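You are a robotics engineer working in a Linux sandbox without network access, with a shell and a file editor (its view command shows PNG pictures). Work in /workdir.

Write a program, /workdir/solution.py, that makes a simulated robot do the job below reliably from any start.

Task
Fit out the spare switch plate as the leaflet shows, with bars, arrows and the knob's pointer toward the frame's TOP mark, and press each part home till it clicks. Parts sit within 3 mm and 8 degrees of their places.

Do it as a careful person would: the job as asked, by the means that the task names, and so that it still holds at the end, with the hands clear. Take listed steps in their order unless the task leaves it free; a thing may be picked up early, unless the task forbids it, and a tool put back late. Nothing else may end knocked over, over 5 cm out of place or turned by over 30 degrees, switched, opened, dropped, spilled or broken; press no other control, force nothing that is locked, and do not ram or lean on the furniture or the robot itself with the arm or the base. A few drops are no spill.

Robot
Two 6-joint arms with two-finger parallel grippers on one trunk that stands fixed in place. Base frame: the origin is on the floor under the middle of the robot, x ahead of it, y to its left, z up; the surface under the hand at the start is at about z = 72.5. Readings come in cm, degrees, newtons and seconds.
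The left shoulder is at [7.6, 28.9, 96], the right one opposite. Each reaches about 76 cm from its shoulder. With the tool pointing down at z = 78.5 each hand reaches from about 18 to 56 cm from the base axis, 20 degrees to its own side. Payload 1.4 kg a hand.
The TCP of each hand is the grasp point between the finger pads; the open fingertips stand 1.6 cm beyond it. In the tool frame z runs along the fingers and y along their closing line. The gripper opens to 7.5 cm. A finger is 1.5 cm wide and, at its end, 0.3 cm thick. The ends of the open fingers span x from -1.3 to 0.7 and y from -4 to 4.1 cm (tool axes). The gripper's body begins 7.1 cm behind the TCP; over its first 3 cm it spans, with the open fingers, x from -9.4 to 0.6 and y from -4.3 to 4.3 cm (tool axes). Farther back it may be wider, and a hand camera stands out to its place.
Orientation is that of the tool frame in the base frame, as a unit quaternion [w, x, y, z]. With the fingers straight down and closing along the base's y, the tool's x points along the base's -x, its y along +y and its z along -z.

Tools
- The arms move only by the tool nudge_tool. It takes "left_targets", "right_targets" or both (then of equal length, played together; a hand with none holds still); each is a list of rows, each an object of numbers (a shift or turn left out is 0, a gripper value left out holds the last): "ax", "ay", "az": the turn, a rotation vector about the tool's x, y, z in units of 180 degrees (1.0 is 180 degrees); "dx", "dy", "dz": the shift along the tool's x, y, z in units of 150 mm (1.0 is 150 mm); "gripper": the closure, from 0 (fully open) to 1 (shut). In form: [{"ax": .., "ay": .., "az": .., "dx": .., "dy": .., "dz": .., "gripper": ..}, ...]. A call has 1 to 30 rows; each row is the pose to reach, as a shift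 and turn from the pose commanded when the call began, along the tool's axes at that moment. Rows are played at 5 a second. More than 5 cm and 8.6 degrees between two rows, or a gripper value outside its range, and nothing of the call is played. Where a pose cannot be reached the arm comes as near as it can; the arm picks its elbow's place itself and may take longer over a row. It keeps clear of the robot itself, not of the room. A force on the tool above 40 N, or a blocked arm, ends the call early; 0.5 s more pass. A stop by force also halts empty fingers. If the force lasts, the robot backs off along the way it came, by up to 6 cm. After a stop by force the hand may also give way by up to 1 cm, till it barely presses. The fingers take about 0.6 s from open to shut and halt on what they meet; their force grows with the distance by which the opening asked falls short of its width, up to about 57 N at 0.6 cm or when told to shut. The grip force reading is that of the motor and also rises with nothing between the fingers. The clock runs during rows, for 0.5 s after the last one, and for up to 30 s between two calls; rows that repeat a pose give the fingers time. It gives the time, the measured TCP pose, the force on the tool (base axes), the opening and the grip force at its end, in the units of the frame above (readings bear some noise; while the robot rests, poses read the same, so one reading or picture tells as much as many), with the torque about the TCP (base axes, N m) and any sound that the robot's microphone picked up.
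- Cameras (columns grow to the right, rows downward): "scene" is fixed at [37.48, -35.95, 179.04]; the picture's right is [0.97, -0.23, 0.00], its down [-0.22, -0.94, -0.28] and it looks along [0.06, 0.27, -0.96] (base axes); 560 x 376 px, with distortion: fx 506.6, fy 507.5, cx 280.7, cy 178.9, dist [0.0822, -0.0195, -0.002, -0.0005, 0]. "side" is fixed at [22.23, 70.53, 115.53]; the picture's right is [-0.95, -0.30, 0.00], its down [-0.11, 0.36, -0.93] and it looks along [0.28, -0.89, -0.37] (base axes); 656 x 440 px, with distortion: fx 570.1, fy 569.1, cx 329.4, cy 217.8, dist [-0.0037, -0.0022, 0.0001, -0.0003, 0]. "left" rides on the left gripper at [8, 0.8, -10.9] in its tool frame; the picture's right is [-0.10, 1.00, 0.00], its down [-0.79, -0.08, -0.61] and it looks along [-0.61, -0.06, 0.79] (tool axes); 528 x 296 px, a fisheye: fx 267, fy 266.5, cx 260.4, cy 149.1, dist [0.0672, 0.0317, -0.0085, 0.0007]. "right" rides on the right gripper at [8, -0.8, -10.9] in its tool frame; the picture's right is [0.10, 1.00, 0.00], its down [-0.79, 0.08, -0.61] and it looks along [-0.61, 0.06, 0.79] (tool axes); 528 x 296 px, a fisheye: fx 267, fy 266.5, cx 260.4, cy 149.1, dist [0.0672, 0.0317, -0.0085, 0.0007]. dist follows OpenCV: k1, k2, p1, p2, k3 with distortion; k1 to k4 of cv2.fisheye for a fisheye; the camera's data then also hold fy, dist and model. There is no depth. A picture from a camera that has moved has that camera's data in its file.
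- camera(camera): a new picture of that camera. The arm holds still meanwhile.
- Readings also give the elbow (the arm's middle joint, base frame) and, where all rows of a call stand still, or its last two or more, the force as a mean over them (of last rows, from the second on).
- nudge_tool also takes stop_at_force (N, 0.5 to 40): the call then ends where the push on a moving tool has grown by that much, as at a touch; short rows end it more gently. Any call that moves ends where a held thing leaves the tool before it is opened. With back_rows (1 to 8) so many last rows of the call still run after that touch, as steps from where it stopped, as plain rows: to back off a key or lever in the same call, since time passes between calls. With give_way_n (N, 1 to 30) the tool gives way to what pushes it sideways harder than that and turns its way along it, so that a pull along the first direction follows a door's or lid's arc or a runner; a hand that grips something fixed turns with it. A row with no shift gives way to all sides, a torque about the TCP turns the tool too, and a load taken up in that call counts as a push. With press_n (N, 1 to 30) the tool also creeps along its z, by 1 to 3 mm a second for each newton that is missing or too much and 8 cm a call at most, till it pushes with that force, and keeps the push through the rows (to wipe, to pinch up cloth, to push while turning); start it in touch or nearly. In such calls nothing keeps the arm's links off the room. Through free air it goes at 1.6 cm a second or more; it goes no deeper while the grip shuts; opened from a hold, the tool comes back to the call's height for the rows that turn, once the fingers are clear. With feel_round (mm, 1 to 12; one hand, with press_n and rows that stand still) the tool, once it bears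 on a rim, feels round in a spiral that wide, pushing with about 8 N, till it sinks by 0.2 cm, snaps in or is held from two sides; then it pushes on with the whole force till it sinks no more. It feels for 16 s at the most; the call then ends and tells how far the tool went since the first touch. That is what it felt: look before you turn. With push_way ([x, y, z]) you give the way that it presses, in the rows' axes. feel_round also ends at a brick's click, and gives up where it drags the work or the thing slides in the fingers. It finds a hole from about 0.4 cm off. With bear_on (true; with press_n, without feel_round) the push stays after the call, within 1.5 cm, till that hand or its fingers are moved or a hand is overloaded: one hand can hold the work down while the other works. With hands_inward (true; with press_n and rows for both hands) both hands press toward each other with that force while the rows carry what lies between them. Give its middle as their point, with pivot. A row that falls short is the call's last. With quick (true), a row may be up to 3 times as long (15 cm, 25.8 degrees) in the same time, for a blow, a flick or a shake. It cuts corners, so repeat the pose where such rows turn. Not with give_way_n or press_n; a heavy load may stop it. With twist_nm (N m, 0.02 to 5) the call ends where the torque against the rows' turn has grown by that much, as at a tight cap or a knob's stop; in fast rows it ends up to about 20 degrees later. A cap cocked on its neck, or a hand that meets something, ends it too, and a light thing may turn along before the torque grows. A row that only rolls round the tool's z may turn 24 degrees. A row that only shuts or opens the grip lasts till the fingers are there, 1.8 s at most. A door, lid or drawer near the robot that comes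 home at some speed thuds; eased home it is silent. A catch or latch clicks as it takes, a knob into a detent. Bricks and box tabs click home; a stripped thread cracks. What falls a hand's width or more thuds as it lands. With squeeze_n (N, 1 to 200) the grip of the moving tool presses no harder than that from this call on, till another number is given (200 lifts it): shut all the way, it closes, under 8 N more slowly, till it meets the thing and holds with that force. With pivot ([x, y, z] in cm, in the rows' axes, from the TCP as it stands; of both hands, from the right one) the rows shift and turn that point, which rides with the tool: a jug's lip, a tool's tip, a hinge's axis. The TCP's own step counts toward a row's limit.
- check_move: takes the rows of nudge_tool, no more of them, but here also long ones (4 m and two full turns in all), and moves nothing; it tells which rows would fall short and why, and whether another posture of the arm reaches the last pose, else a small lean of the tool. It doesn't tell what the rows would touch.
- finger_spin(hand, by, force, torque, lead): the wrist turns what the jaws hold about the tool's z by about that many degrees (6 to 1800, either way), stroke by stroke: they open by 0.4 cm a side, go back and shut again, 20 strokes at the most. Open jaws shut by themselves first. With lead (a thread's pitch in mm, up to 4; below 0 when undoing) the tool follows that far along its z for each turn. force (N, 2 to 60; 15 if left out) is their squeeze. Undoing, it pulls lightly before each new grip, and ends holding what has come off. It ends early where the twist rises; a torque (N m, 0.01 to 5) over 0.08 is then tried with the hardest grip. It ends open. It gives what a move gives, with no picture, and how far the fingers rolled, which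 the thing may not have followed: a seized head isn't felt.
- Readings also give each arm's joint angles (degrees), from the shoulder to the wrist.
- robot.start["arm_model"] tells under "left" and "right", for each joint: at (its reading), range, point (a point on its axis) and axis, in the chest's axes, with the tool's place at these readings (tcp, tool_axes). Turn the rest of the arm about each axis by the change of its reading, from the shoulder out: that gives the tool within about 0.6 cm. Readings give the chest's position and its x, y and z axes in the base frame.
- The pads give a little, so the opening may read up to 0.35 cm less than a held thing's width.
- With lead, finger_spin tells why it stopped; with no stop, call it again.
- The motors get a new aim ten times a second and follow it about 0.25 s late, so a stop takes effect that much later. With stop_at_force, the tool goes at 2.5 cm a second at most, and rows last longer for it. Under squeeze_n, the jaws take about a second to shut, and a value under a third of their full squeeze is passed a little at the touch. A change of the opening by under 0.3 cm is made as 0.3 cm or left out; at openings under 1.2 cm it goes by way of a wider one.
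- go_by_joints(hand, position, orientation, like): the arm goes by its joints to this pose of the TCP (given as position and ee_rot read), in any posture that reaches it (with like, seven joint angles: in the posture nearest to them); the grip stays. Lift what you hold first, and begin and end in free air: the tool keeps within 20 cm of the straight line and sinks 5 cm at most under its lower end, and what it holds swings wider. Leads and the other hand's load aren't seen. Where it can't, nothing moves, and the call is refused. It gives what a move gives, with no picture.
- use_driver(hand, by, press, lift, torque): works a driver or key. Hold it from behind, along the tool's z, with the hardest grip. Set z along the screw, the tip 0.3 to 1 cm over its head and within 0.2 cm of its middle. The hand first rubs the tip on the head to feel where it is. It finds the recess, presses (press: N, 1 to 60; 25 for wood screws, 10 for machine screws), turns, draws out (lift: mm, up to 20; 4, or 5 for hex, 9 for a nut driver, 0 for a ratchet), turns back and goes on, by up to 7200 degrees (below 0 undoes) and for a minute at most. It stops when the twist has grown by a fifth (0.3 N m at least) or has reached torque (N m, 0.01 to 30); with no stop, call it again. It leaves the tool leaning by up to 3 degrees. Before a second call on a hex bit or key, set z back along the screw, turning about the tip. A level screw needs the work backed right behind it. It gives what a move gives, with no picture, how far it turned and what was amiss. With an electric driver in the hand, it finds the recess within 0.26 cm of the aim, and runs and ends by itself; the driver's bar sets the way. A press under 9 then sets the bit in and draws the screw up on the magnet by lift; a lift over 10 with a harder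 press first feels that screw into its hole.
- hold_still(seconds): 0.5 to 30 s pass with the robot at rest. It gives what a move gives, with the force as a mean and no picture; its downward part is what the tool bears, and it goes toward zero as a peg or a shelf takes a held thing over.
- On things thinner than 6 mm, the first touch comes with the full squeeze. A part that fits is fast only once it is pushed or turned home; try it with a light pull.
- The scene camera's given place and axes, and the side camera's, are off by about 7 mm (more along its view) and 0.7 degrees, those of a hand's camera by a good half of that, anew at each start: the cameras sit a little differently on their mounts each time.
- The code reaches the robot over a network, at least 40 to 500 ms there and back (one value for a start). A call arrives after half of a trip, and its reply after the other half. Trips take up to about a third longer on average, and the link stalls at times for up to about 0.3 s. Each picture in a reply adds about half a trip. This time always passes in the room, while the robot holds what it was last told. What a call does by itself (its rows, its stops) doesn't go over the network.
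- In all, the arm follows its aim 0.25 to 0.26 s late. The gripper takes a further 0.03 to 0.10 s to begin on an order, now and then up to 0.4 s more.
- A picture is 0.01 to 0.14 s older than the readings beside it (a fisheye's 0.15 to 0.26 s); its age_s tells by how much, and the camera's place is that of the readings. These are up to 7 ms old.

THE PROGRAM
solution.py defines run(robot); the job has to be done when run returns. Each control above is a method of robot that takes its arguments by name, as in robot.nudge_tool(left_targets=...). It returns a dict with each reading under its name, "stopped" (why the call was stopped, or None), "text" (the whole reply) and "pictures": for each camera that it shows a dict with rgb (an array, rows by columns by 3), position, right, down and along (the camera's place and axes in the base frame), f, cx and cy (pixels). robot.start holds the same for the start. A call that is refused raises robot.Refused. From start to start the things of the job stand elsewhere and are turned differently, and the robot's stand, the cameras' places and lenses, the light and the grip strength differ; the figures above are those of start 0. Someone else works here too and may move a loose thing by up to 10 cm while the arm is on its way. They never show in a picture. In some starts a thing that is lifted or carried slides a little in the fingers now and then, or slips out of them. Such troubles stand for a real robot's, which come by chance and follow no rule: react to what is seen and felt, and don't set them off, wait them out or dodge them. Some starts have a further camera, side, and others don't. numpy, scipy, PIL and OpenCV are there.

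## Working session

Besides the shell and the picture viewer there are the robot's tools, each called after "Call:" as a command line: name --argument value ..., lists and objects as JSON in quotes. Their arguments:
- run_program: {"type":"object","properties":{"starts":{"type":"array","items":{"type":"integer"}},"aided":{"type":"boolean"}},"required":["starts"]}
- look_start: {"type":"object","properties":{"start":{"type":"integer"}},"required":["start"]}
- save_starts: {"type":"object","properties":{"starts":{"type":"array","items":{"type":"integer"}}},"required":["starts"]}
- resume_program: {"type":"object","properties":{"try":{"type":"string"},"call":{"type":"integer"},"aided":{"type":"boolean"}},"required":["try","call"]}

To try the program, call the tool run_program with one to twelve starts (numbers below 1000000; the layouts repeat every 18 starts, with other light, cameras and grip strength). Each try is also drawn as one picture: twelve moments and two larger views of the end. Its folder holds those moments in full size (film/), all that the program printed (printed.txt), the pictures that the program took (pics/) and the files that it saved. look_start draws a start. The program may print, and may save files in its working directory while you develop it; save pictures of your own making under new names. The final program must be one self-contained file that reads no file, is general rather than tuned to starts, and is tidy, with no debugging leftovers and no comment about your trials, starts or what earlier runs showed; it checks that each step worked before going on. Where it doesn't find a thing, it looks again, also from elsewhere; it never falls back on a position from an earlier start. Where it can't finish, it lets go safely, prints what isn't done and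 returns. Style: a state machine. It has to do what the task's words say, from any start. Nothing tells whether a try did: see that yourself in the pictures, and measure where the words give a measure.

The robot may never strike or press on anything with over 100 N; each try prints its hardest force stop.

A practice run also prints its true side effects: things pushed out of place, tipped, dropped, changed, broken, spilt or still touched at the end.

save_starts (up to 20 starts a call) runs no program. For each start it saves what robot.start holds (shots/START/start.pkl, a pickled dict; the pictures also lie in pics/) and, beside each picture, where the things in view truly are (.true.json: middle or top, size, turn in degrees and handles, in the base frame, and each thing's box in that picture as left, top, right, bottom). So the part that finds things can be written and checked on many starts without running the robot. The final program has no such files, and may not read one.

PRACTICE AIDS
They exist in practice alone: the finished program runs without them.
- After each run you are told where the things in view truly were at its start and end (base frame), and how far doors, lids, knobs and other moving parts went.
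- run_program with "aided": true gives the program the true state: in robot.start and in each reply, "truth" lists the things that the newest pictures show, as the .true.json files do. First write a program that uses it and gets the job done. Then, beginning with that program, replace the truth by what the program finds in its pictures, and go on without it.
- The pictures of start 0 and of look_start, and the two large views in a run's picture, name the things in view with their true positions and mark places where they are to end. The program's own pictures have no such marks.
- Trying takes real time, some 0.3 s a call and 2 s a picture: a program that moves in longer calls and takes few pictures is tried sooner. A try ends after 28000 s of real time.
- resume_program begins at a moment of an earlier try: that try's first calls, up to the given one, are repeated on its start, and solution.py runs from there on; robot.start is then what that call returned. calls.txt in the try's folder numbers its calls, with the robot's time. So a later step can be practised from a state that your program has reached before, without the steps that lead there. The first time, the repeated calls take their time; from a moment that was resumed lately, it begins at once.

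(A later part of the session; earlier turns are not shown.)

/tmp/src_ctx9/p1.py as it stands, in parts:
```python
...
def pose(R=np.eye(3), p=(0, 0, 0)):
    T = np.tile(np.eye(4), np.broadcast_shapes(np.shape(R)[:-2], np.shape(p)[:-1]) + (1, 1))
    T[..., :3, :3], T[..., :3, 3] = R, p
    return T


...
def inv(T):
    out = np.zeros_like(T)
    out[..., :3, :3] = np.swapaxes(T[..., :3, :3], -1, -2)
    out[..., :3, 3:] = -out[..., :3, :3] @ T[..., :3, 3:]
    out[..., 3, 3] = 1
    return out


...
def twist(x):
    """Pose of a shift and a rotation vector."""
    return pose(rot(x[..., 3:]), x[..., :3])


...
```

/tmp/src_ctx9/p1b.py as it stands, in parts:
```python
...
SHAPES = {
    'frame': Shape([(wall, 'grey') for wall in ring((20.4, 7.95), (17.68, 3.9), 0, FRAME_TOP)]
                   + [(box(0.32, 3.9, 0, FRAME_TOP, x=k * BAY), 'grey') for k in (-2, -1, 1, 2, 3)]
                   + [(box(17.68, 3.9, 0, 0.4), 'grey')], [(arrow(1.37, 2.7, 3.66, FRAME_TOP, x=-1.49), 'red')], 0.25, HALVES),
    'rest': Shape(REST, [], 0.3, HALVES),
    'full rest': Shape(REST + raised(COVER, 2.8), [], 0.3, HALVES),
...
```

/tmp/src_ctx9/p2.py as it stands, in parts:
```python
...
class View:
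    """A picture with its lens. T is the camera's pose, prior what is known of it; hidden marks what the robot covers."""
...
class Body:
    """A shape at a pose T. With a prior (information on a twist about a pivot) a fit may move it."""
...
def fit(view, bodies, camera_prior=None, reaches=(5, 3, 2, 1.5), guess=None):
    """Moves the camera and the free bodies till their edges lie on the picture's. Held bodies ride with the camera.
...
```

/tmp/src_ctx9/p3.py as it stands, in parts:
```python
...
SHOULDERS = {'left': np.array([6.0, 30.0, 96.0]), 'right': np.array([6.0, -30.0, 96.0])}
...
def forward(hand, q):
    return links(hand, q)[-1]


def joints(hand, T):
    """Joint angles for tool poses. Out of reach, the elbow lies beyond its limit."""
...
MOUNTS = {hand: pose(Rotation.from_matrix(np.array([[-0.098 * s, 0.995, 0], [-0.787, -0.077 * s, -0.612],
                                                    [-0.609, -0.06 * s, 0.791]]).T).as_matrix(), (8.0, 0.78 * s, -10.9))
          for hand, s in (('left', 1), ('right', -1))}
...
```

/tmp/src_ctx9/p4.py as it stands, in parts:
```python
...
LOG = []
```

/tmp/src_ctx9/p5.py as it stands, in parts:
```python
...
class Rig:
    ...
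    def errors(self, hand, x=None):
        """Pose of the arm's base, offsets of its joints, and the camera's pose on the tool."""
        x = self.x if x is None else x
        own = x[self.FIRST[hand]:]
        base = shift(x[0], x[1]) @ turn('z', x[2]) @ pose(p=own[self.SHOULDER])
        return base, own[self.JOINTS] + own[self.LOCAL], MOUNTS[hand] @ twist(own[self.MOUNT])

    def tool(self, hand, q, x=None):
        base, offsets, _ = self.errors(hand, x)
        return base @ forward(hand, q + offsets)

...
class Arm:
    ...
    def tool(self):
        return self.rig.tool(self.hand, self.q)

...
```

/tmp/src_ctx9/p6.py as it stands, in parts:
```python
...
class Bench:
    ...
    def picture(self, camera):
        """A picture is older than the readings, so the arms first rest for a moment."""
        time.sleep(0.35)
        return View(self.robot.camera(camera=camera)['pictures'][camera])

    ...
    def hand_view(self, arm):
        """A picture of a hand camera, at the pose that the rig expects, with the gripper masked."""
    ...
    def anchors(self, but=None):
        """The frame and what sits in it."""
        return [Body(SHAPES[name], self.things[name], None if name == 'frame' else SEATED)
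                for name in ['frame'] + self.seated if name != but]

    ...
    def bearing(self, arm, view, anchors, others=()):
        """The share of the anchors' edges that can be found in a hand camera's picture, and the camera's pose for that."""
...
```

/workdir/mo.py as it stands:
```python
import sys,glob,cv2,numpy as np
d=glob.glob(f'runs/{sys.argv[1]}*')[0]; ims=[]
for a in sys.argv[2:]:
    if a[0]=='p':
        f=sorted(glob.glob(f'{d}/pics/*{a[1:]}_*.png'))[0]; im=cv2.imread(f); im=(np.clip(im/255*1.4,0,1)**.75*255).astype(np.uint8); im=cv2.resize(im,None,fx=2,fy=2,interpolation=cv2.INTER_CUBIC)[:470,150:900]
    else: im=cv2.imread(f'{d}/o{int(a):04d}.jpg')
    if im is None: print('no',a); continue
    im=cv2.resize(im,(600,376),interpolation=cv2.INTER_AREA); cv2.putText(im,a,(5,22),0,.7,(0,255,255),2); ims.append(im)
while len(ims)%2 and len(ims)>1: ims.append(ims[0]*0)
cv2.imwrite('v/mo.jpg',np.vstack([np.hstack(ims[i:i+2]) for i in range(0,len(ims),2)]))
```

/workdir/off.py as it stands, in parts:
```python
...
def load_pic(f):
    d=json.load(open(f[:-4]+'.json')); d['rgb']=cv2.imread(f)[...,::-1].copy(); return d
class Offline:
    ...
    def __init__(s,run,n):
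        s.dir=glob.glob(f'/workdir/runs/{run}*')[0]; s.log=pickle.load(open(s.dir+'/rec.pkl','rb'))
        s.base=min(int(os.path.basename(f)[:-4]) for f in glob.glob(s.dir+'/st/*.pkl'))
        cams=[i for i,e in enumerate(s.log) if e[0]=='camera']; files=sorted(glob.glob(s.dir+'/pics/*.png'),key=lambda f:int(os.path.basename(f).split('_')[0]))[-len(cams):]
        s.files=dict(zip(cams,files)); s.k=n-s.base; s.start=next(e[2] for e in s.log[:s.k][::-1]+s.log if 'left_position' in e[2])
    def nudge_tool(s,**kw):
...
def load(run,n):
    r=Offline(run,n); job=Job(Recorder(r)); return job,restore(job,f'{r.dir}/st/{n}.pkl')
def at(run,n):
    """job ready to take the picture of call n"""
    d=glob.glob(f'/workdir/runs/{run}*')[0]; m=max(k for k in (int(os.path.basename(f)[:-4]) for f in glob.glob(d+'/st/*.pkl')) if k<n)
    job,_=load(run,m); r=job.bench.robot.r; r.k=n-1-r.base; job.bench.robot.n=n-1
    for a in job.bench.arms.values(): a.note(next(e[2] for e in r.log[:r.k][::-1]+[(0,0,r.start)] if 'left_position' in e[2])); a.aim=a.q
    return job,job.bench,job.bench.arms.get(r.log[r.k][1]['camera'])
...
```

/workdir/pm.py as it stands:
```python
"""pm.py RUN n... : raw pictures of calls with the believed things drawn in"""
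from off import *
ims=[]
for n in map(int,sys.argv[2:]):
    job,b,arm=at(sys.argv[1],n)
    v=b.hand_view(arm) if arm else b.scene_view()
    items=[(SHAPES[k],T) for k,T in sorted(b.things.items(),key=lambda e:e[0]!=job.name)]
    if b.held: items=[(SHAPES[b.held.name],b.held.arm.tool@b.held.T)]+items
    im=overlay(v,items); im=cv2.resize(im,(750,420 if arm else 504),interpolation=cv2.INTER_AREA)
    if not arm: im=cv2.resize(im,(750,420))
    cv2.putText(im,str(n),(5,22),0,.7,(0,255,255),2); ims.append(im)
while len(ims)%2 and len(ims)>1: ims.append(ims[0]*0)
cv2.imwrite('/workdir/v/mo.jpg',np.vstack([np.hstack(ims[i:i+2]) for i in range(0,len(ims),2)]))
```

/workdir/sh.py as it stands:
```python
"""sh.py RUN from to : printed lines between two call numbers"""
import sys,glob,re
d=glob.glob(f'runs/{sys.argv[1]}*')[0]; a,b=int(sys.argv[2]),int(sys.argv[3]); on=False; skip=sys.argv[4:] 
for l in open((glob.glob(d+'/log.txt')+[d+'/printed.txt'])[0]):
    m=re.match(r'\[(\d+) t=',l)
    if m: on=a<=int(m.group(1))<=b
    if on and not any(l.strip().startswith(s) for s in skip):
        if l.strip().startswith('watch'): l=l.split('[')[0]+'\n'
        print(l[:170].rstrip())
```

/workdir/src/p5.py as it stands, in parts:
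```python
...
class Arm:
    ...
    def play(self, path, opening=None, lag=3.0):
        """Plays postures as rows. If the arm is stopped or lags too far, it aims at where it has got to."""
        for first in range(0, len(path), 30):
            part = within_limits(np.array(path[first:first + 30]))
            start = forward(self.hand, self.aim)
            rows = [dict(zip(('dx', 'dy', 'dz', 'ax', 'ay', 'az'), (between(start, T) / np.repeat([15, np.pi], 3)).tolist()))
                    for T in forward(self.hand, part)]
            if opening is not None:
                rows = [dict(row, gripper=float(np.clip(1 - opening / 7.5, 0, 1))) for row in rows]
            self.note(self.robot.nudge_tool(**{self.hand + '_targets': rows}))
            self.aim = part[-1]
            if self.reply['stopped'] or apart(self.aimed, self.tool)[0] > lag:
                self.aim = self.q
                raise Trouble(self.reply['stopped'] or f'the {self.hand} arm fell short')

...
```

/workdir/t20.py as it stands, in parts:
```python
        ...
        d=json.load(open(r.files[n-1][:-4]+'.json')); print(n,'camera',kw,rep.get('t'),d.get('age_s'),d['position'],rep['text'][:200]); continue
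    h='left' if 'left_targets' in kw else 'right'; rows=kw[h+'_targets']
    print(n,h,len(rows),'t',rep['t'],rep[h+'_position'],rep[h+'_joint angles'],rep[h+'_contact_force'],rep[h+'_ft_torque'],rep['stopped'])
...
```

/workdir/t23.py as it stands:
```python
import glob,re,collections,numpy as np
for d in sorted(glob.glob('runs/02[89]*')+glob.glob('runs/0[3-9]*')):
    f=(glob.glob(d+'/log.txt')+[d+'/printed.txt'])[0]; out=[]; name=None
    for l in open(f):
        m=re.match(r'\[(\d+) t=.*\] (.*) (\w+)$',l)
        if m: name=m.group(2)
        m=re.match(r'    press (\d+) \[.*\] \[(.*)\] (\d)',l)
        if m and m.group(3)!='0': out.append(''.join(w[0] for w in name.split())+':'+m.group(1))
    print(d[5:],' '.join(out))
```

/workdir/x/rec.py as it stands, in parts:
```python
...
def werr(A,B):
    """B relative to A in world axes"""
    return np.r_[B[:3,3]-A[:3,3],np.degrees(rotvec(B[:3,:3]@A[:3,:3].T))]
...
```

```bash
cd /workdir; cat > t26.py <<'E'
from off import *
run=sys.argv[1]
for n in map(int,sys.argv[2:]):
    job,b,arm=at(run,n); r=b.robot.r
    v=b.picture(arm.hand); A=forward(arm.hand,arm.q)@MOUNTS[arm.hand]
    prev=max(k for k in range(n-1) if r.log[k][0]!='camera')
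    print(n,werr(A,v.T),arm.q,r.log[prev][2]['left_joint angles'])
E
python3 t26.py 029_start21 444 446 449 454 465 703 710 718 722; python3 mo.py 029_start21 444 454 465 703 710 722
```

```text
444 [0.05 0.05 0.11 0.04 0.03 0.11] [ -18.19   57.64   62.46   56.99  -11.35 -108.4 ] [18.2, 57.7, 0.0, 62.4, 57.0, 78.6, 108.4]
446 [0.06 0.1  0.13 0.04 0.01 0.13] [ -17.72   56.91   62.58   56.64  -11.64 -108.11] [17.7, 56.9, 0.0, 62.6, 56.6, 78.3, 108.1]
449 [ 0.69 -0.14  0.77 -1.12 -2.87  0.19] [ -21.01   79.8    24.08   83.44   -3.6  -109.88] [21.0, 79.8, 0.0, 24.1, 83.4, 86.4, 109.9]
454 [-0.25  0.19 -0.93  0.85  2.35  0.1 ] [ -18.1    53.34   62.34   57.52  -11.82 -108.15] [18.1, 53.3, 0.0, 62.4, 57.5, 78.2, 108.2]
465 [ 0.66 -0.14  1.16 -0.87 -2.3   0.38] [ -20.85   76.61   29.61   82.21   -4.1  -109.98] [20.9, 76.7, 0.0, 29.5, 82.3, 86.0, 110.0]
703 [-0.14  0.2   0.03  0.42  0.94  0.17] [ -25.1    63.82   44.35   67.49   -1.14 -113.93] [25.1, 63.9, 0.0, 44.2, 67.6, 88.9, 114.0]
710 [ 0.52 -0.27  1.16 -1.12 -2.56  0.08] [ -24.49   78.65   25.85   81.59   -2.46 -113.71] [24.5, 78.5, 0.0, 26.3, 81.3, 87.5, 113.7]
718 [ 0.05  0.1   0.12  0.08 -0.03  0.08] [ -24.7    76.27   25.54   85.07   -2.31 -113.99] [24.7, 76.2, 0.0, 25.6, 85.0, 87.7, 114.0]
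722 [-0.44  0.35 -0.84  1.    2.18  0.19] [ -25.24   63.73   46.     66.48   -0.66 -114.53] [25.2, 63.7, 0.0, 46.1, 66.4, 89.3, 114.6]
```

View /workdir/v/mo.jpg

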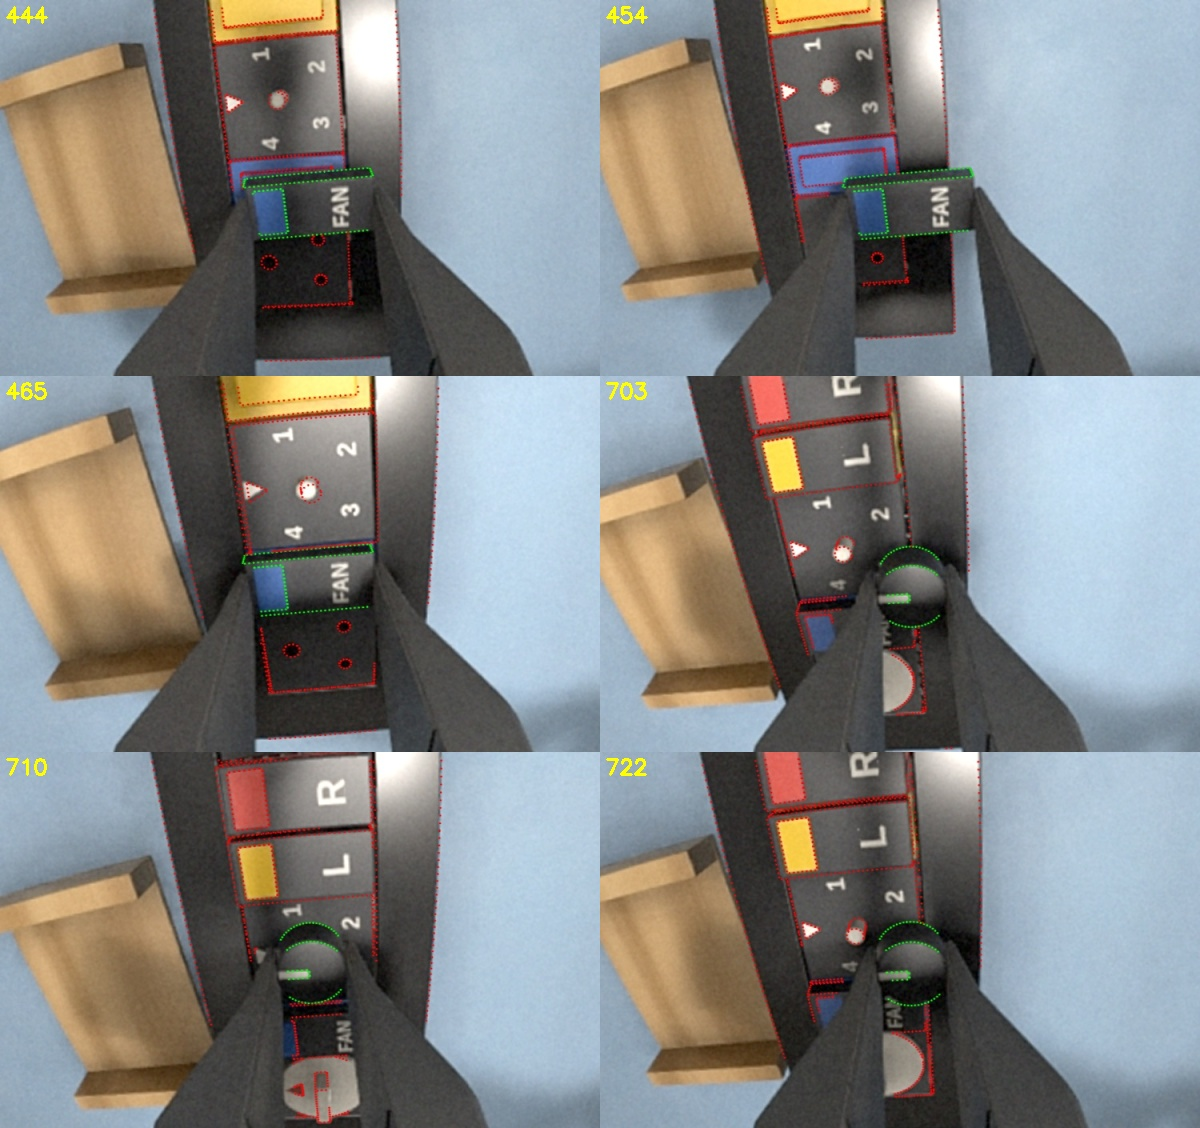

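```bash
cd /workdir; cat > t27.py <<'E'
from off import *
run,n0,a,b_=sys.argv[1],*map(int,sys.argv[2:5])
job,_=load(run,n0); r=job.bench.robot.r; aim={h:job.bench.arms[h].aim for h in SHOULDERS}
for k in range(n0,b_):
    nm,kw,rep=r.log[k]
    if nm=='camera':
        if kw['camera'] in SHOULDERS and k+1>=a:
            h=kw['camera']; v=View(load_pic(r.files[k])); print(k+1,'   picture',joints(h,v.T@inv(MOUNTS[h]))-aim[h])
        continue
    h='left' if 'left_targets' in kw else 'right'; rows=kw[h+'_targets']; S=forward(h,aim[h])
    qs=np.array([joints(h,S@twist(np.array([row[c] for c in ('dx','dy','dz','ax','ay','az')])*np.repeat([15,np.pi],3))) for row in rows])
    w,x,y,z=rep[h+'_ee_rot']; q=joints(h,pose(Rotation.from_quat([x,y,z,w]).as_matrix(),rep[h+'_position']))
    aim[h]=qs[-1]
    if k+1>=a: print(k+1,h,len(rows),'t',rep['t'],'aim',qs[-1],'err',q-qs[-1],'last steps',np.diff(qs[-4:,2]), [kk for kk in rep if 'reach' in kk or 'short' in kk])
    if len(rows)>=15 and np.abs(np.diff(qs[-14:],axis=0)).max()<1.2 and np.abs(qs[-1]-qs[-2]).max()<1e-3 and np.abs(qs[-1]-qs[-3]).max()>1e-3: aim[h]=q
E
python3 t27.py 029_start21 459 459 467;  python3 t27.py 029_start21 450 450 458; python3 - <<'E'
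import pickle
L=pickle.load(open('/workdir/runs/029_start21/rec.pkl','rb'))
print(L[463][2]['text'])
E
```

```text
460    picture [-0.14  0.37 -0.02  0.26  0.48  0.09]
461 left 15 t 1008.7 aim [ -17.87   57.17   62.28   56.76  -11.49 -108.15] err [-0.04  0.42 -0.52  0.45  0.06  0.14] last steps [ 0.   -0.08  0.  ] []
462    picture [ 0.12 -0.11 -0.18  0.28  0.07  0.05]
463 left 7 t 1011.9 aim [ -17.98   59.03   64.15   53.13  -11.63 -108.33] err [ 0.06 -0.85  0.17  0.29  0.15  0.24] last steps [0.33 0.32 0.3 ] []
464 left 14 t 1015.5 aim [ -21.1    77.8    25.     80.29   -4.36 -110.57] err [ 0.25 -1.18  4.61  1.92  0.26  0.59] last steps [-4.76 -4.76 -4.76] []
465    picture [ 0.34 -1.02  1.84  2.05  0.23  0.3 ]
466 left 2 t 1018.2 aim [ -20.85   76.61   29.61   82.21   -4.1  -109.98] err [ 0.15 -3.13  1.36 -3.96 -0.46 -0.21] last steps [2.3] []
467 left 4 t 1019.7 aim [ -20.85   76.61   29.61   82.21   -4.1  -109.98] err [ 0.15 -3.34  2.36 -4.13 -0.43 -0.19] last steps [0. 0. 0.] []
451    picture [ 0.21  0.54 -2.59 -0.55 -0.04 -0.48]
452 left 8 t 988.0 aim [ -17.89   55.58   60.87   59.61  -11.99 -108.05] err [-0.21 -2.24  1.47 -2.09  0.17 -0.1 ] last steps [ 7.29 -0.    0.  ] []
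453    picture [-0.13 -1.48  1.65 -0.54  0.25 -0.13]
454    picture [-0.1  -1.43  1.66 -0.59  0.25 -0.09]
455 left 19 t 995.4 aim [ -20.63   65.41   38.1    72.24   -3.61 -110.17] err [-0.08 -0.03 -0.23 -0.03  0.03 -0.11] last steps [ 0.   -0.08  0.  ] []
456    picture [ 0.09 -0.09 -0.14  0.3   0.09 -0.04]
457 left 14 t 1000.4 aim [ -20.63   68.33   42.87   71.31   -3.94 -109.77] err [-0.02 -1.22  0.79 -0.75  0.01  0.21] last steps [0.24 0.22 0.2 ] []
458    picture [ 0.1  -1.32  0.72 -0.61  0.03  0.22]
t: 1015.5
left_position: [51.67, 6.92, 77.37]
left_ee_rot: [-0.063, -0.701, 0.708, 0.052]
left_contact_force: [-5.8, 2.9, 0.6]
left_ft_torque: [-0.05, 0.02, 0.04]
left_gripper_width: 4.32
left_grip_force: 54.4
left_joint angles: [20.9, 76.7, 0.0, 29.5, 82.3, 86.0, 110.0]
left_elbow: [31.9, 20.09, 102.11]
right_position: [18.55, -50.35, 98.41]
right_ee_rot: [0.023, 0.488, 0.873, -0.01]
right_contact_force: [0.6, -0.3, 0.4]
right_ft_torque: [-0.03, 0.05, 0.01]
right_gripper_width: 7.52
right_grip_force: 0.1
right_joint angles: [-58.5, -0.3, 0.0, 103.5, 73.9, 89.7, -0.1]
right_elbow: [7.01, -31.62, 122.39]
left joints allow a turn about the tool's z of: [0.0, 0.0]
chest position: [-0.02, -0.01, 95.99]
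chest axes: [[1.0, 0.0, 0.0001], [0.0, 1.0, 0.0], [-0.0001, 0.0, 1.0]]
stops so far: 1
```

```bash
cd /workdir; cat > t28.py <<'E'
"""camera discrepancy against calibrated rig, readings taken from the picture"""
from off import *
run=sys.argv[1]; ns=[int(a) for a in sys.argv[2:]]
job0,_=load(run,32); rig0=job0.bench.rig
for h in SHOULDERS: rig0.x[rig0.FIRST[h]+rig0.LOCAL]=0
for n in ns:
    job,b,arm=at(run,n); r=b.robot.r
    pic=load_pic(r.files[n-1]); q0=arm.q; arm.q=joints(arm.hand,View(pic).T@inv(MOUNTS[arm.hand]))
    b.rig.x=rig0.x.copy(); b.rig.P=rig0.P.copy()
    L=b.rig.FIRST[arm.hand]+b.rig.LOCAL
    b.rig.P[L,L]+=np.array([.5,1,2,2.5,1.2,1.2])**2
    b.rig.postures[arm.hand]=arm.q
    view=b.hand_view(arm); e=view.T; anchors=b.anchors()
    others=[Body(SHAPES[b.held.name],arm.tool@b.held.T,held=True,measured=False)] if b.held else []
    best=[]
    for k in range(3): view.T=e; best.append(b.bearing(arm,view,anchors,others))
    m,T=max(best,key=lambda t:t[0]); LOG.clear()
    view.T=e; view.prior=view.prior/100; fit(view,anchors+others,view.prior,(2,1.5),T)
    M=rig0.errors(arm.hand)[2]; qt=rig0.joints(arm.hand,view.T@inv(M))
    print(n,f'{m:.2f} age',pic.get('age_s'),'q',arm.q,'moved',arm.q-q0,'true-read',qt-arm.q,'tool',werr(e@inv(M),view.T@inv(M)))
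E
python3 t28.py 029_start21 444 446 449 451 453 454 456 458 465 468 470 471 473 701 703 705 710 713 715 716
```

```text
444 0.75 age 0.179 q [ -18.12   57.6    62.28   57.26  -11.32 -108.44] moved [ 0.07 -0.04 -0.19  0.27  0.03 -0.04] true-read [-0.51 -0.88  2.16 -1.97  0.65 -0.55] tool [-0.2  -0.24 -0.23  0.37 -0.72  0.1 ]
446 0.79 age 0.188 q [ -17.59   56.8    62.47   56.89  -11.61 -108.11] moved [ 0.12 -0.11 -0.11  0.25  0.04 -0.  ] true-read [-0.14 -1.65  3.86 -3.64 -0.26  0.4 ] tool [-0.23 -0.15 -0.15 -0.64 -1.4  -0.56]
449 0.88 age 0.177 q [ -20.88   79.51   23.2    81.52   -3.62 -109.95] moved [ 0.12 -0.29 -0.88 -1.92 -0.02 -0.07] true-read [-0.14  0.54 -8.04  0.35  0.27 -0.24] tool [ 2.57 -1.01  3.39 -2.25 -6.77  0.12]
451 0.85 age 0.187 q [ -20.79   77.12   22.41   85.19   -3.64 -110.36] moved [ 0.09 -0.05 -0.76  0.18  0.11 -0.06] true-read [-0.07 -8.3  17.45 -9.46 -0.04  0.3 ] tool [-0.92  0.25 -0.35 -0.15 -0.3  -0.37]
453 0.92 age 0.178 q [ -18.02   54.1    62.51   59.08  -11.74 -108.18] moved [ 0.08  0.76  0.17  1.56  0.08 -0.03] true-read [-0.23  0.53  7.09  3.43 -0.14  0.03] tool [-4.97  1.32 -3.87  3.21 10.56 -0.27]
454 0.85 age 0.184 q [ -18.     54.15   62.53   59.02  -11.74 -108.14] moved [0.11 0.81 0.19 1.5  0.08 0.01] true-read [ 0.07 -0.12  4.   -0.06 -0.88  0.64] tool [-1.94  0.42 -1.75  0.33  3.75 -0.64]
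456 0.91 age 0.185 q [ -20.62   65.29   37.72   72.52   -3.49 -110.32] moved [ 0.09 -0.09 -0.14  0.3   0.09 -0.04] true-read [-0.12  1.37 -1.98  1.2  -0.04  0.3 ] tool [-0.07 -0.12 -0.36  0.19  0.52 -0.43]
458 0.89 age 0.18 q [ -20.54   67.01   43.59   70.7    -3.91 -109.55] moved [ 0.12 -0.1  -0.06  0.14  0.03  0.01] true-read [-0.18 -0.69  1.82 -1.54  0.06  0.22] tool [-0.1  -0.13 -0.2  -0.08 -0.42 -0.39]
465 0.94 age 0.187 q [ -20.76   76.78   26.84   82.34   -4.13 -110.27] moved [ 0.09  0.17 -2.78  0.13 -0.03 -0.29] true-read [-0.11 -2.31  2.69 -2.68  0.34  0.31] tool [ 0.61 -0.25  0.88 -0.5  -2.31 -0.43]
468 0.82 age 0.168 q [ -20.57   73.18   31.86   78.27   -4.45 -110.15] moved [ 0.13 -0.1  -0.11  0.19  0.08  0.02] true-read [ 0.   -2.14  4.84 -3.01 -0.26 -0.31] tool [-0.19  0.   -0.22 -0.35 -0.16  0.31]
470 0.90 age 0.177 q [ -17.56   57.32   64.19   62.75  -12.67 -107.63] moved [ 0.17 -0.19  1.9   5.16  0.15  0.47] true-read [-0.09  0.12  0.07  0.14 -0.54  0.51] tool [-0.23 -0.17 -0.05 -0.46  0.35 -0.58]
471 0.86 age 0.179 q [ -17.59   57.33   63.69   62.84  -12.63 -107.58] moved [ 0.14 -0.18  1.41  5.26  0.19  0.52] true-read [-0.08  0.03  0.04  0.   -0.54  0.39] tool [-0.13 -0.19  0.04 -0.53  0.13 -0.46]
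473 0.91 age 0.193 q [ -20.76   69.03   39.24   73.22   -3.05 -110.36] moved [ 0.1  -0.32  0.3  -0.03  0.04 -0.02] true-read [-0.15 -0.52  1.51 -1.08  0.09  0.32] tool [-0.15 -0.08 -0.22  0.06 -0.14 -0.47]
701 0.85 age 0.193 q [ -24.79   72.74   31.16   75.98   -2.28 -113.92] moved [ 0.01 -0.12  0.05 -0.22  0.1  -0.11] true-read [-0.26 -4.01  8.4  -4.64  0.18  0.14] tool [-0.6   0.05 -0.18  0.06 -0.32 -0.39]
703 0.74 age 0.191 q [ -24.98   63.68   44.33   68.67   -1.15 -113.98] moved [ 0.12 -0.13 -0.02  1.18 -0.01 -0.06] true-read [ 0.26  0.73  3.43  1.7  -0.88  0.71] tool [-2.26  0.99 -2.41  1.65  5.64 -0.51]
705 0.82 age 0.175 q [ -25.81   63.99   39.97   67.11    0.49 -115.27] moved [-0.01 -0.07 -0.25  0.29  0.1   0.02] true-read [-0.01  1.61 -2.71  1.73 -0.37  0.7 ] tool [-0.07 -0.12 -0.25  0.07  0.65 -0.76]
710 0.88 age 0.196 q [ -24.53   77.97   24.94   80.39   -2.43 -113.84] moved [-0.04 -0.68 -0.92 -1.2   0.03 -0.13] true-read [-0.3  -4.76  7.4  -5.51  0.33  0.04] tool [ 0.49 -0.44  1.06 -0.87 -2.75 -0.34]
713 0.88 age 0.18 q [ -24.33   75.43   27.75   77.23   -3.08 -113.88] moved [ 0.13  0.05 -0.39  0.3   0.05  0.07] true-read [-0.28 -5.06 10.57 -6.31  0.26 -0.07] tool [-0.45 -0.01 -0.17 -0.09 -0.84 -0.19]
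715 0.78 age 0.184 q [ -24.85   66.78   42.83   76.21   -1.53 -114.87] moved [ 0.07 -0.04  0.6   9.64  0.16  0.84] true-read [-0.08 -1.88  4.12 -4.83 -0.18  0.15] tool [ 0.5  -0.37 -0.1  -1.23 -2.3  -0.23]
716 0.81 age 0.187 q [ -24.85   66.82   42.74   77.22   -1.45 -114.77] moved [ 0.07  0.    0.51 10.65  0.24  0.94] true-read [-0.22 -2.54  5.59 -4.31  0.43  0.07] tool [-0.15 -0.02 -0.28 -0.14 -1.33 -0.31]
```

```bash
cd /workdir; python3 t27.py 029_start21 712 712 720;  python3 t27.py 029_start21 467 467 474; python3 - <<'E'
import pickle
L=pickle.load(open('/workdir/runs/029_start21/rec.pkl','rb'))
for k in (451,452,453,713,714,715):
    print(k+1,L[k][0],L[k][2]['text'] if L[k][0]=='camera' else [[round(v,3) for v in r.values()] for r in L[k][1]['left_targets']], L[k][2].get('t'))
E
sed -n '448,458p' runs/029_start21/calls.txt | cut -c1-200
```

```text
713    picture [ 0.21  0.13 -0.21  0.45 -0.04  0.01]
714 left 5 t 1582.7 aim [ -25.06   64.23   43.73   73.03   -1.46 -114.39] err [ 0.14  2.58 -1.5  -6.46 -0.24 -1.32] last steps [ 5.85 -0.    0.  ] []
715    picture [ 0.21  2.54 -0.89  3.18 -0.07 -0.48]
716    picture [ 0.21  2.58 -0.99  4.19  0.   -0.38]
717 left 17 t 1589.8 aim [ -24.75   72.61   29.71   80.32   -2.55 -114.14] err [ 0.06  3.66 -4.17  4.75  0.24  0.15] last steps [ 0.   -0.08  0.  ] []
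718    picture [ 0.11 -0.06 -0.18  0.25  0.08  0.01]
719 left 7 t 1593.5 aim [ -24.99   73.44   32.01   74.72   -1.97 -114.44] err [ 0.12  0.22 -0.8   4.45 -0.3   0.72] last steps [0.87 0.83 0.8 ] []
720    picture [ 0.27 -0.08 -0.54  4.39 -0.28  0.68]
468    picture [ 0.13 -0.31  0.89  0.02  0.11  0.04]
469 left 7 t 1023.0 aim [ -17.7    56.1    63.28   59.54  -12.82 -107.62] err [-0.03  1.41 -1.   -1.95  0.01 -0.48] last steps [6.78 0.   0.  ] []
470    picture [ 0.14  1.23  0.91  3.21  0.16 -0.01]
471    picture [0.12 1.23 0.41 3.31 0.2  0.04]
472 left 19 t 1030.5 aim [ -20.69   66.66   39.66   69.97   -3.7  -110.65] err [-0.18  2.68 -0.73  3.28  0.61  0.31] last steps [ 0.   -0.08  0.  ] []
473    picture [ 0.1  -0.32  0.3  -0.03  0.04 -0.02]
474 left 4 t 1033.5 aim [ -20.66   67.99   43.94   70.32   -3.78 -109.71] err [ 0.06 -0.89 -0.2  -0.31  0.01 -0.29] last steps [1.28 1.21 1.16] []
452 nudge_tool [[0.004, 0.006, -0.135, 0.005, 0.007, -0.0], [0.009, -0.021, -0.131, 0.011, 0.017, -0.0], [0.009, -0.034, -0.126, 0.018, 0.027, -0.0], [0.005, -0.037, -0.141, 0.026, 0.039, -0.0], [-0.003, -0.023, -0.185, 0.036, 0.052, 0.0], [-0.016, 0.004, -0.227, 0.046, 0.065, 0.001], [-0.016, 0.004, -0.227, 0.046, 0.065, 0.001], [-0.016, 0.004, -0.227, 0.046, 0.065, 0.001]] 988.0
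453 camera taken None
454 camera taken None
714 nudge_tool [[-0.01, 0.03, -0.046, -0.0, -0.003, -0.0], [-0.029, 0.08, -0.109, -0.001, -0.006, -0.0], [-0.052, 0.14, -0.17, -0.001, -0.01, -0.0], [-0.052, 0.14, -0.17, -0.001, -0.01, -0.0], [-0.052, 0.14, -0.17, -0.001, -0.01, -0.0]] 1582.7
715 camera taken None
716 camera taken None
448 981.5 s nudge_tool
449 982.1 s camera
450 984.5 s nudge_tool
451 985.1 s camera
452 988.0 s nudge_tool
453 988.6 s camera
454 989.7 s camera
455 995.4 s nudge_tool
456 996.0 s camera
457 1000.4 s nudge_tool
458 1001.1 s camera
```

```bash
cd /workdir; python3 pm.py 029_start21 451 453 454 715
```

```text
(no output)
```

View /workdir/v/mo.jpg

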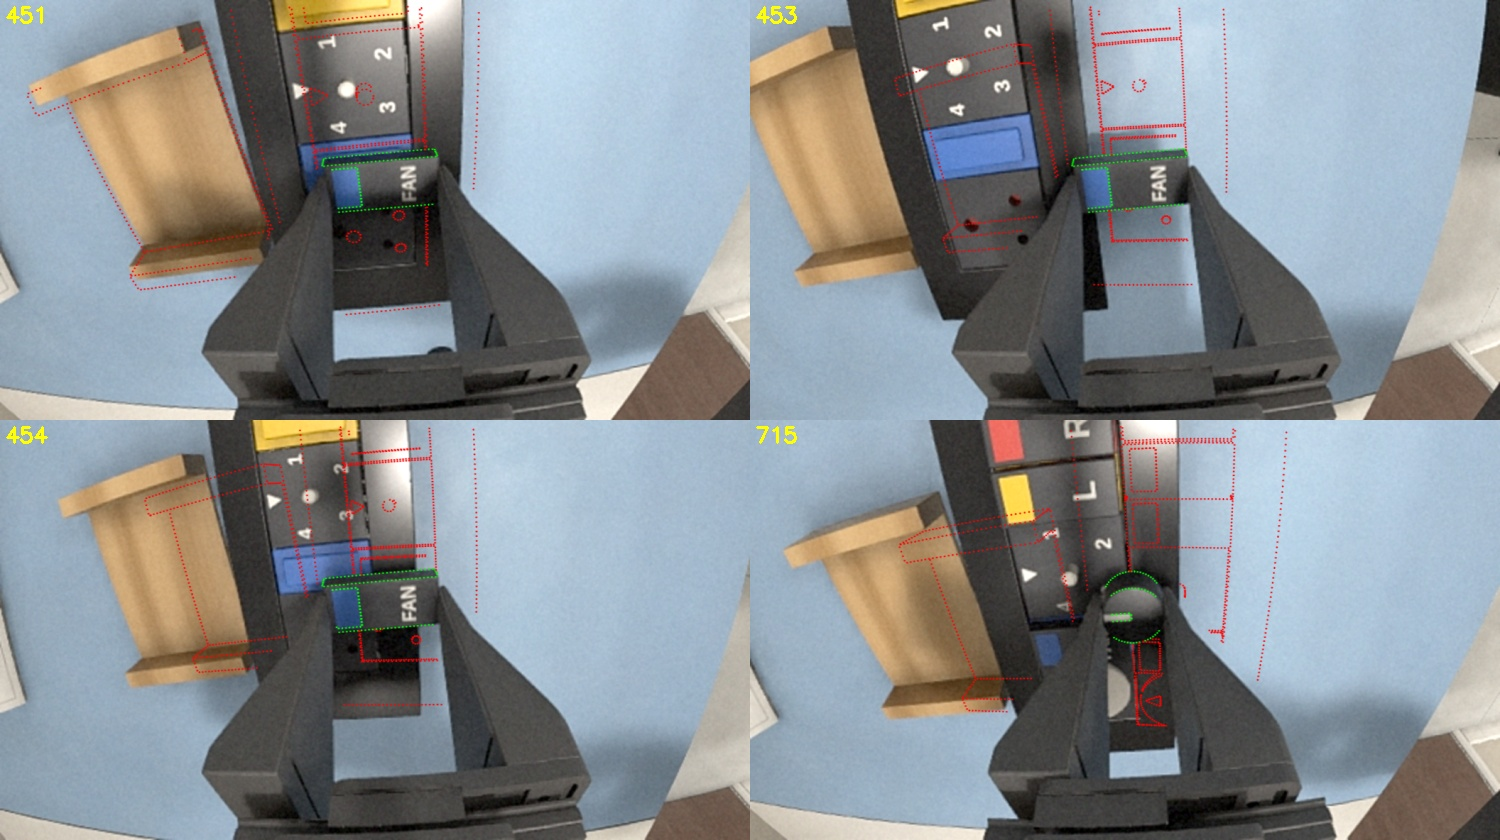

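```bash
cd /workdir; cat > t29.py <<'E'
"""how much the arm moved between the end of a call and the picture"""
from off import *
out=[]
for d in sorted(glob.glob('/workdir/runs/02[89]_*')):
    log=pickle.load(open(d+'/rec.pkl','rb')); cams=[i for i,e in enumerate(log) if e[0]=='camera']
    files=sorted(glob.glob(d+'/pics/*.json'),key=lambda f:int(os.path.basename(f).split('_')[0]))[-len(cams):]
    def Q(rep,h):
        w,x,y,z=rep[h+'_ee_rot']; return joints(h,pose(Rotation.from_quat([x,y,z,w]).as_matrix(),rep[h+'_position']))
    for k,f in zip(cams,files):
        h=log[k][1]['camera']
        if h not in SHOULDERS or log[k-1][0]=='camera' or h+'_targets' not in log[k-1][1]: continue
        p=json.load(open(f)); T=pose(Rotation.from_matrix(np.array([p['right'],p['down'],p['along']]).T).as_matrix(),p['position'])
        q1=Q(log[k-1][2],h); prev=[e[2] for e in log[:k-1] if e[0]!='camera']
        if not prev: continue
        q0=Q(prev[-1],h); rows=log[k-1][1][h+'_targets']; S=forward(h,q0)
        qs=np.array([q0]+[joints(h,S@twist(np.array([row[c] for c in ('dx','dy','dz','ax','ay','az')])*np.repeat([15,np.pi],3))) for row in rows])
        e=werr(forward(h,q1)@MOUNTS[h],T); sp=np.abs(np.diff(qs,axis=0))[-4:].max(0)
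        out.append((os.path.basename(d),k+1,h,np.linalg.norm(e[3:]),np.linalg.norm(e[:3]),q0[2],q1[2],sp,len(rows)))
A=np.array([o[3] for o in out]); print(len(A),np.percentile(A,[50,75,90,95,99]))
for o in sorted(out,key=lambda o:-o[3])[:40]: print(o[0],o[1],o[2],'rot %.2f shift %.2f elbow %.0f>%.0f'%o[3:7],o[7].round(1),o[8])
E
python3 t29.py
```

```text
1633 [0.1  0.13 0.17 0.2  0.54]
029_start21 715 left rot 10.21 shift 2.69 elbow 28>42 [0.2 4.1 5.8 1.4 0.6 0.2] 5
029_start21 470 left rot 6.78 shift 1.88 elbow 32>62 [0.6 3.6 6.7 3.9 1.7 0.5] 7
029_start21 729 left rot 4.47 shift 1.63 elbow 40>23 [0.3 2.4 4.4 2.7 0.3 0.3] 13
029_start21 449 left rot 3.09 shift 1.04 elbow 64>24 [0.4 2.3 4.9 4.4 1.7 0.2] 14
029_start21 710 left rot 2.80 shift 1.30 elbow 43>26 [0.3 2.2 3.9 2.5 0.3 0.3] 13
029_start21 453 left rot 2.49 shift 0.93 elbow 23>62 [0.6 4.3 7.5 5.4 1.7 0.4] 8
029_start21 465 left rot 2.49 shift 1.34 elbow 64>30 [0.4 2.2 4.7 4.3 1.7 0.2] 14
029_start21 722 left rot 2.41 shift 1.02 elbow 31>46 [0.2 3.  6.  3.6 0.5 0.1] 6
029_start21 731 left rot 1.16 shift 0.42 elbow 23>25 [0.  0.1 0.8 2.  0.1 0.1] 4
029_start21 703 left rot 1.05 shift 0.25 elbow 31>44 [0.2 2.4 4.7 3.5 0.5 0.1] 7
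029_start37 666 left rot 0.86 shift 0.40 elbow 29>47 [2.7 0.7 2.5 1.8 0.  0.2] 8
029_start21 483 left rot 0.76 shift 0.47 elbow 66>32 [0.4 1.9 4.  3.9 1.7 0.2] 14
029_start37 664 left rot 0.70 shift 0.05 elbow 66>29 [0.  3.1 5.2 0.8 0.1 6.4] 9
029_start21 451 left rot 0.65 shift 0.42 elbow 24>23 [0.  0.2 0.4 2.  0.3 0.2] 3
029_start37 490 left rot 0.57 shift 0.35 elbow 30>48 [2.7 0.6 2.4 1.7 0.  0.2] 8
029_start25 268 right rot 0.56 shift 0.45 elbow 28>24 [0.2 0.2 0.1 0.2 0.2 0.2] 15
029_start37 620 left rot 0.55 shift 0.07 elbow 67>29 [0.  2.9 4.8 1.1 0.1 6.4] 9
029_start37 446 left rot 0.52 shift 0.24 elbow 31>46 [2.7 0.6 2.3 1.7 0.1 0.1] 8
029_start37 596 right rot 0.51 shift 0.11 elbow 44>28 [2.7 1.8 3.2 3.1 0.  0.2] 8
029_start37 400 left rot 0.48 shift 0.22 elbow 67>32 [0.  2.9 4.8 1.  0.1 6.4] 9
029_start37 510 right rot 0.48 shift 0.23 elbow 29>79 [0.1 4.4 7.2 1.3 0.1 0.1] 9
029_start37 598 right rot 0.47 shift 0.23 elbow 28>79 [0.1 4.4 7.2 1.3 0.  0.1] 9
029_start37 578 left rot 0.45 shift 0.23 elbow 30>47 [2.7 0.6 2.3 1.7 0.  0.2] 8
028_start19 166 left rot 0.45 shift 0.27 elbow 37>70 [0.5 3.8 6.  1.4 0.9 0.7] 7
028_start22 797 left rot 0.44 shift 0.12 elbow 28>44 [0.8 4.8 8.4 6.1 2.3 1.8] 4
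029_start37 554 right rot 0.44 shift 0.21 elbow 30>79 [0.1 4.4 7.2 1.3 0.  0.1] 9
029_start37 111 left rot 0.43 shift 0.18 elbow 44>32 [0.  2.3 4.3 2.8 0.4 0.1] 4
029_start37 622 left rot 0.42 shift 0.17 elbow 29>47 [2.7 0.7 2.4 1.8 0.  0.2] 8
028_start19 295 left rot 0.39 shift 0.31 elbow 33>70 [0.5 3.9 6.3 1.3 1.  0.7] 7
029_start21 99 left rot 0.37 shift 0.19 elbow 38>33 [0.  0.5 2.  2.  0.  0. ] 5
029_start37 532 left rot 0.36 shift 0.20 elbow 68>32 [0.  2.8 4.6 1.2 0.1 6.4] 9
029_start21 701 left rot 0.32 shift 0.11 elbow 28>31 [0.  0.3 0.3 0.7 0.  0. ] 7
028_start18 296 left rot 0.32 shift 0.30 elbow 39>37 [0.2 0.2 0.2 0.2 0.2 0.2] 15
029_start21 335 right rot 0.28 shift 0.06 elbow 66>64 [0.  0.9 0.7 1.4 0.  0. ] 5
029_start37 57 left rot 0.27 shift 0.21 elbow 55>54 [0.2 0.2 0.2 0.2 0.2 0.2] 15
028_start22 246 right rot 0.27 shift 0.22 elbow 95>95 [0.1 0.9 0.  0.6 0.3 0.1] 6
029_start37 440 left rot 0.27 shift 0.21 elbow 109>126 [5.5 2.2 3.  0.8 0.  5.5] 8
028_start18 117 left rot 0.26 shift 0.17 elbow 70>61 [0.1 1.8 2.7 1.8 0.2 0.1] 12
028_start18 365 left rot 0.26 shift 0.17 elbow 42>39 [0.7 0.3 0.4 0.6 1.4 0.6] 11
029_start23 192 left rot 0.25 shift 0.23 elbow 47>43 [0.  0.7 1.2 1.6 0.  0. ] 5
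```

```bash
cd /workdir; python3 sh.py 029_start20 372 470 recheck settle around camera bearing watch | cut -c1-200 | head -120
```

```text
[374 t=756 cpu=74] cover insert
    hover [ 0.02  0.07 -0.14  0.43 -0.11 -0.2 ]
    on [-0.21 -0.45  1.05  5.87 -1.51 -0.13] [-2.4, 0.1, 0.6]
    seen [-0.07  0.03  0.7   4.11  1.34 -0.67] [1.0, -0.1, 0.4]
[384 t=776 cpu=76] cover press
    tips left [ -5.62  53.68  69.41  57.11   7.22 -93.92]
    in line or loose [(0.93, 0.99), (0.88, 0.96)] [-0.    0.01  0.24 -0.4  -0.78 -0.23] [ 0.09 -0.02  0.19  0.44  0.85 -0.26]
    inspect cover 0.93 0.97 148 [-0.01  0.01  0.16 -0.45 -0.21 -0.26]
    press 5 [53.14 22.45 77.43] [-7.6, 1.6, 3.8] 0
    press 11 [53.02 22.49 77.3 ] [-4.8, 0.8, 9.0] 0
    press 16 [52.97 22.5  77.19] [-3.2, 0.6, 15.5] 0
    press 20 [52.93 22.53 77.02] [2.1, -0.1, 17.9] 0
    press 24 [52.73 22.6  76.83] [3.1, -0.2, 22.6] 0
    press 27 [52.66 22.57 76.76] [2.4, -1.1, 25.3] 0
    press 30 [52.54 22.57 76.48] [1.1, -0.3, 27.0] 0
    press 33 [52.45 22.55 76.2 ] [2.5, 0.0, 30.7] 0
[398 t=794 cpu=77] cover check
    in line or loose [(0.94, 1.0), (0.93, 1.0)] [-0.01 -0.01  0.   -0.56 -0.37 -0.03] [-0.24  0.   -0.06 -0.39 -0.66 -0.04]
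    inspect cover 0.94 1.0 171 [-0.01 -0.01  0.02 -0.53 -0.22 -0.06]
[400 t=795 cpu=78] cover press
    tips left [ -5.7   53.8   69.35  57.02   7.43 -93.79]
    in line or loose [(0.94, 1.0), (0.93, 1.0)] [-0.   -0.01 -0.04 -0.56  0.17  0.22] [-0.19 -0.01 -0.05 -0.44 -0.32  0.03]
    inspect cover 0.94 1.0 137 [-0.   -0.01 -0.   -0.58  0.06  0.14]
    press 5 [53.16 22.5  77.25] [3.4, -0.4, 3.8] 0
    press 11 [53.08 22.47 77.11] [1.4, -0.5, 9.8] 0
    press 16 [53.08 22.59 77.02] [1.0, -0.3, 14.5] 0
    press 20 [52.96 22.61 76.93] [0.4, -0.7, 18.1] 0
    press 24 [52.77 22.59 76.7 ] [4.1, -0.4, 22.9] 0
    press 27 [52.73 22.49 76.64] [4.7, 0.5, 26.9] 0
    press 30 [52.7  22.61 76.57] [6.2, 0.0, 28.2] 0
    press 33 [52.51 22.6  76.1 ] [6.4, -1.6, 29.9] 0
[414 t=814 cpu=80] cover check
    in line or loose [(0.94, 1.0), (0.93, 1.0)] [-0.02  0.01 -0.07 -0.43 -0.32 -0.2 ] [-0.24  0.   -0.07 -0.3  -0.57 -0.04]
    inspect cover 0.94 1.0 162 [-0.02  0.01  0.   -0.4  -0.1  -0.13]
[416 t=816 cpu=81] cover press
    tips left [ -5.71  53.82  69.34  57.14   7.38 -93.91]
    in line or loose [(0.91, 0.98), (0.94, 1.0)] [-0.01 -0.   -0.06 -0.44  0.25  0.27] [-0.24  0.   -0.11 -0.31 -0.51  0.04]
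    inspect cover 0.91 0.99 138 [-0.   -0.   -0.02 -0.44  0.15  0.11]
    press 5 [53.06 22.53 77.25] [4.4, 0.0, 3.3] 0
    press 11 [53.   22.52 77.12] [2.9, -0.5, 9.9] 0
    press 16 [52.96 22.53 76.96] [2.8, -0.1, 14.3] 0
    press 20 [52.93 22.55 76.94] [5.2, -0.4, 18.6] 0
    press 24 [52.68 22.56 76.73] [3.4, -0.4, 22.5] 0
    press 27 [52.64 22.51 76.66] [2.6, -0.5, 25.6] 0
    press 30 [52.49 22.58 76.33] [0.2, 0.0, 27.1] 0
    press 33 [52.42 22.49 76.08] [7.3, 0.2, 31.0] 0
[430 t=836 cpu=82] cover check
    in line or loose [(0.93, 1.0), (0.93, 1.0)] [-0.01 -0.01  0.04 -0.46 -0.5  -0.02] [-0.28 -0.02 -0.11 -0.45 -0.75  0.02]
    inspect cover 0.93 1.0 164 [-0.02 -0.01  0.02 -0.49 -0.27 -0.03]
[432 t=837 cpu=83] cover grasp
    pick left 2.2032572088794358 [ -3.89  38.63 100.44  29.42  -2.39 -87.07] [ 1.15 -3.29 -0.04] [ 0.    0.28 -0.96]
    observe cover [('cover', 0.66, 0.74)]
    gripped [-0.05  0.07  0.12] 2.09
[439 t=858 cpu=86] cover carry
    held [0.54, 0.61] [ 0.06  0.06  0.08  5.08 -1.51  1.1 ] 2.02
    held [0.69, 0.68] [ 0.06  0.19 -0.06  1.32 -2.74 -1.68] 2.02
[442 t=860 cpu=87] cover carry
    held [0.67, 0.67] [ 0.    0.    0.01  0.12 -0.15 -0.03] 2.02
    held [0.65, 0.66] [-0.   -0.    0.03  0.19 -0.06  0.06] 2.02
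[445 t=863 cpu=88] cover insert
    hover [-0.06 -0.06 -0.31 -0.15  0.37 -0.14]
    on [ 0.25  0.45  1.1  -5.91  1.61 -0.17] [-0.5, 0.1, 0.7]
    seen [-0.25  0.07  0.98 -4.78  0.92 -0.39] [-1.8, 1.3, 2.9]
[455 t=882 cpu=89] cover press
    tips left [ -5.72  53.77  69.35  57.19   7.3  -94.02]
    in line or loose [(0.88, 0.95), (0.92, 0.98)] [ 0.01  0.    0.49 -0.18  0.83 -0.63] [ 0.17  0.01  0.53 -0.41  1.02 -0.54]
    inspect cover 0.88 0.94 170 [ 0.    0.01  0.43 -0.25  1.2  -0.68]
    press 5 [53.24 22.55 77.71] [3.3, 0.0, 3.6] 0
    press 11 [53.17 22.64 77.56] [3.3, 0.5, 10.0] 0
    press 16 [53.1  22.7  77.43] [0.1, 0.5, 13.1] 0
    press 20 [53.07 22.74 77.34] [-3.9, 1.4, 18.3] 0
    press 24 [52.93 22.79 77.16] [3.6, -1.9, 21.3] 0
    press 27 [52.86 22.76 77.06] [2.3, -0.6, 25.0] 0
    press 30 [52.8  22.81 76.82] [-4.8, -0.2, 26.2] 0
    press 33 [52.65 22.8  76.5 ] [-3.6, 0.6, 30.3] 0
[469 t=899 cpu=90] cover check
    in line or loose [(0.89, 0.96), (0.88, 0.95)] [-0.01  0.01  0.32 -0.22  1.6  -0.54] [ 0.03  0.03  0.3  -0.35  1.76 -0.51]
    inspect cover 0.89 0.95 182 [-0.    0.01  0.39 -0.2   1.46 -0.55]
```

```bash
cd /workdir; grep -h "ODD" runs/02[89]*/log.txt | grep -v snap | sed 's/ODD [0-9]*//' | cut -c1-230 | sort | uniq -c | sort -rn | head -20; grep -h -v "^ \|^\[" runs/02[89]*/log.txt | cut -c1-200 | sort | uniq -c | sort -rn | head -20; python3 t23.py 2>&1 | tail -20
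```

```text
      1      {'stopped in row 2 (right hand)': 'the arm was blocked (hand on something outside); the commanded pose is now the measured one'}
      7 cover: it is not to be found
      3 The switch plate is fitted out.
      3 STOPPED
      1 yellow rocker: the fingers did not shut on it as they should
      1 red switch: the right arm fell short
      1 red rocker: the fingers did not shut on it as they should
      1 knob: the left arm fell short
      1 cover: the fingers did not shut on it as they should
      1 blue rocker: the left arm fell short
028_start18 s:16 r:20 bs:20 ys:24 rs:20 b:20 c:20 br:16 yr:20 rr:24 g:20 k:16
028_start19 s:20 r:20
028_start22 s:20 r:24 bs:20 ys:20 rs:20 b:24 c:16 br:16 yr:20 rr:16 g:20 k:16
029_start20 s:20 r:16 bs:24 ys:20 rs:20 b:27
029_start21 s:20 r:20 bs:27 rs:24 b:20 c:16 br:16 yr:11 rr:20 g:16 k:20
029_start23 s:24 r:20 bs:27 ys:16 rs:24 c:24 br:20 yr:20 rr:11 g:20 k:16
029_start24 s:24 r:20 bs:20 ys:24 rs:24 b:20 c:27 br:16 yr:11 rr:16 g:20 k:16
029_start25 s:20 r:20 bs:20 ys:20 rs:24 b:20 c:30 br:16 yr:20 rr:16 g:16
029_start37 s:16 r:16 bs:27 ys:24 rs:30 b:20
```

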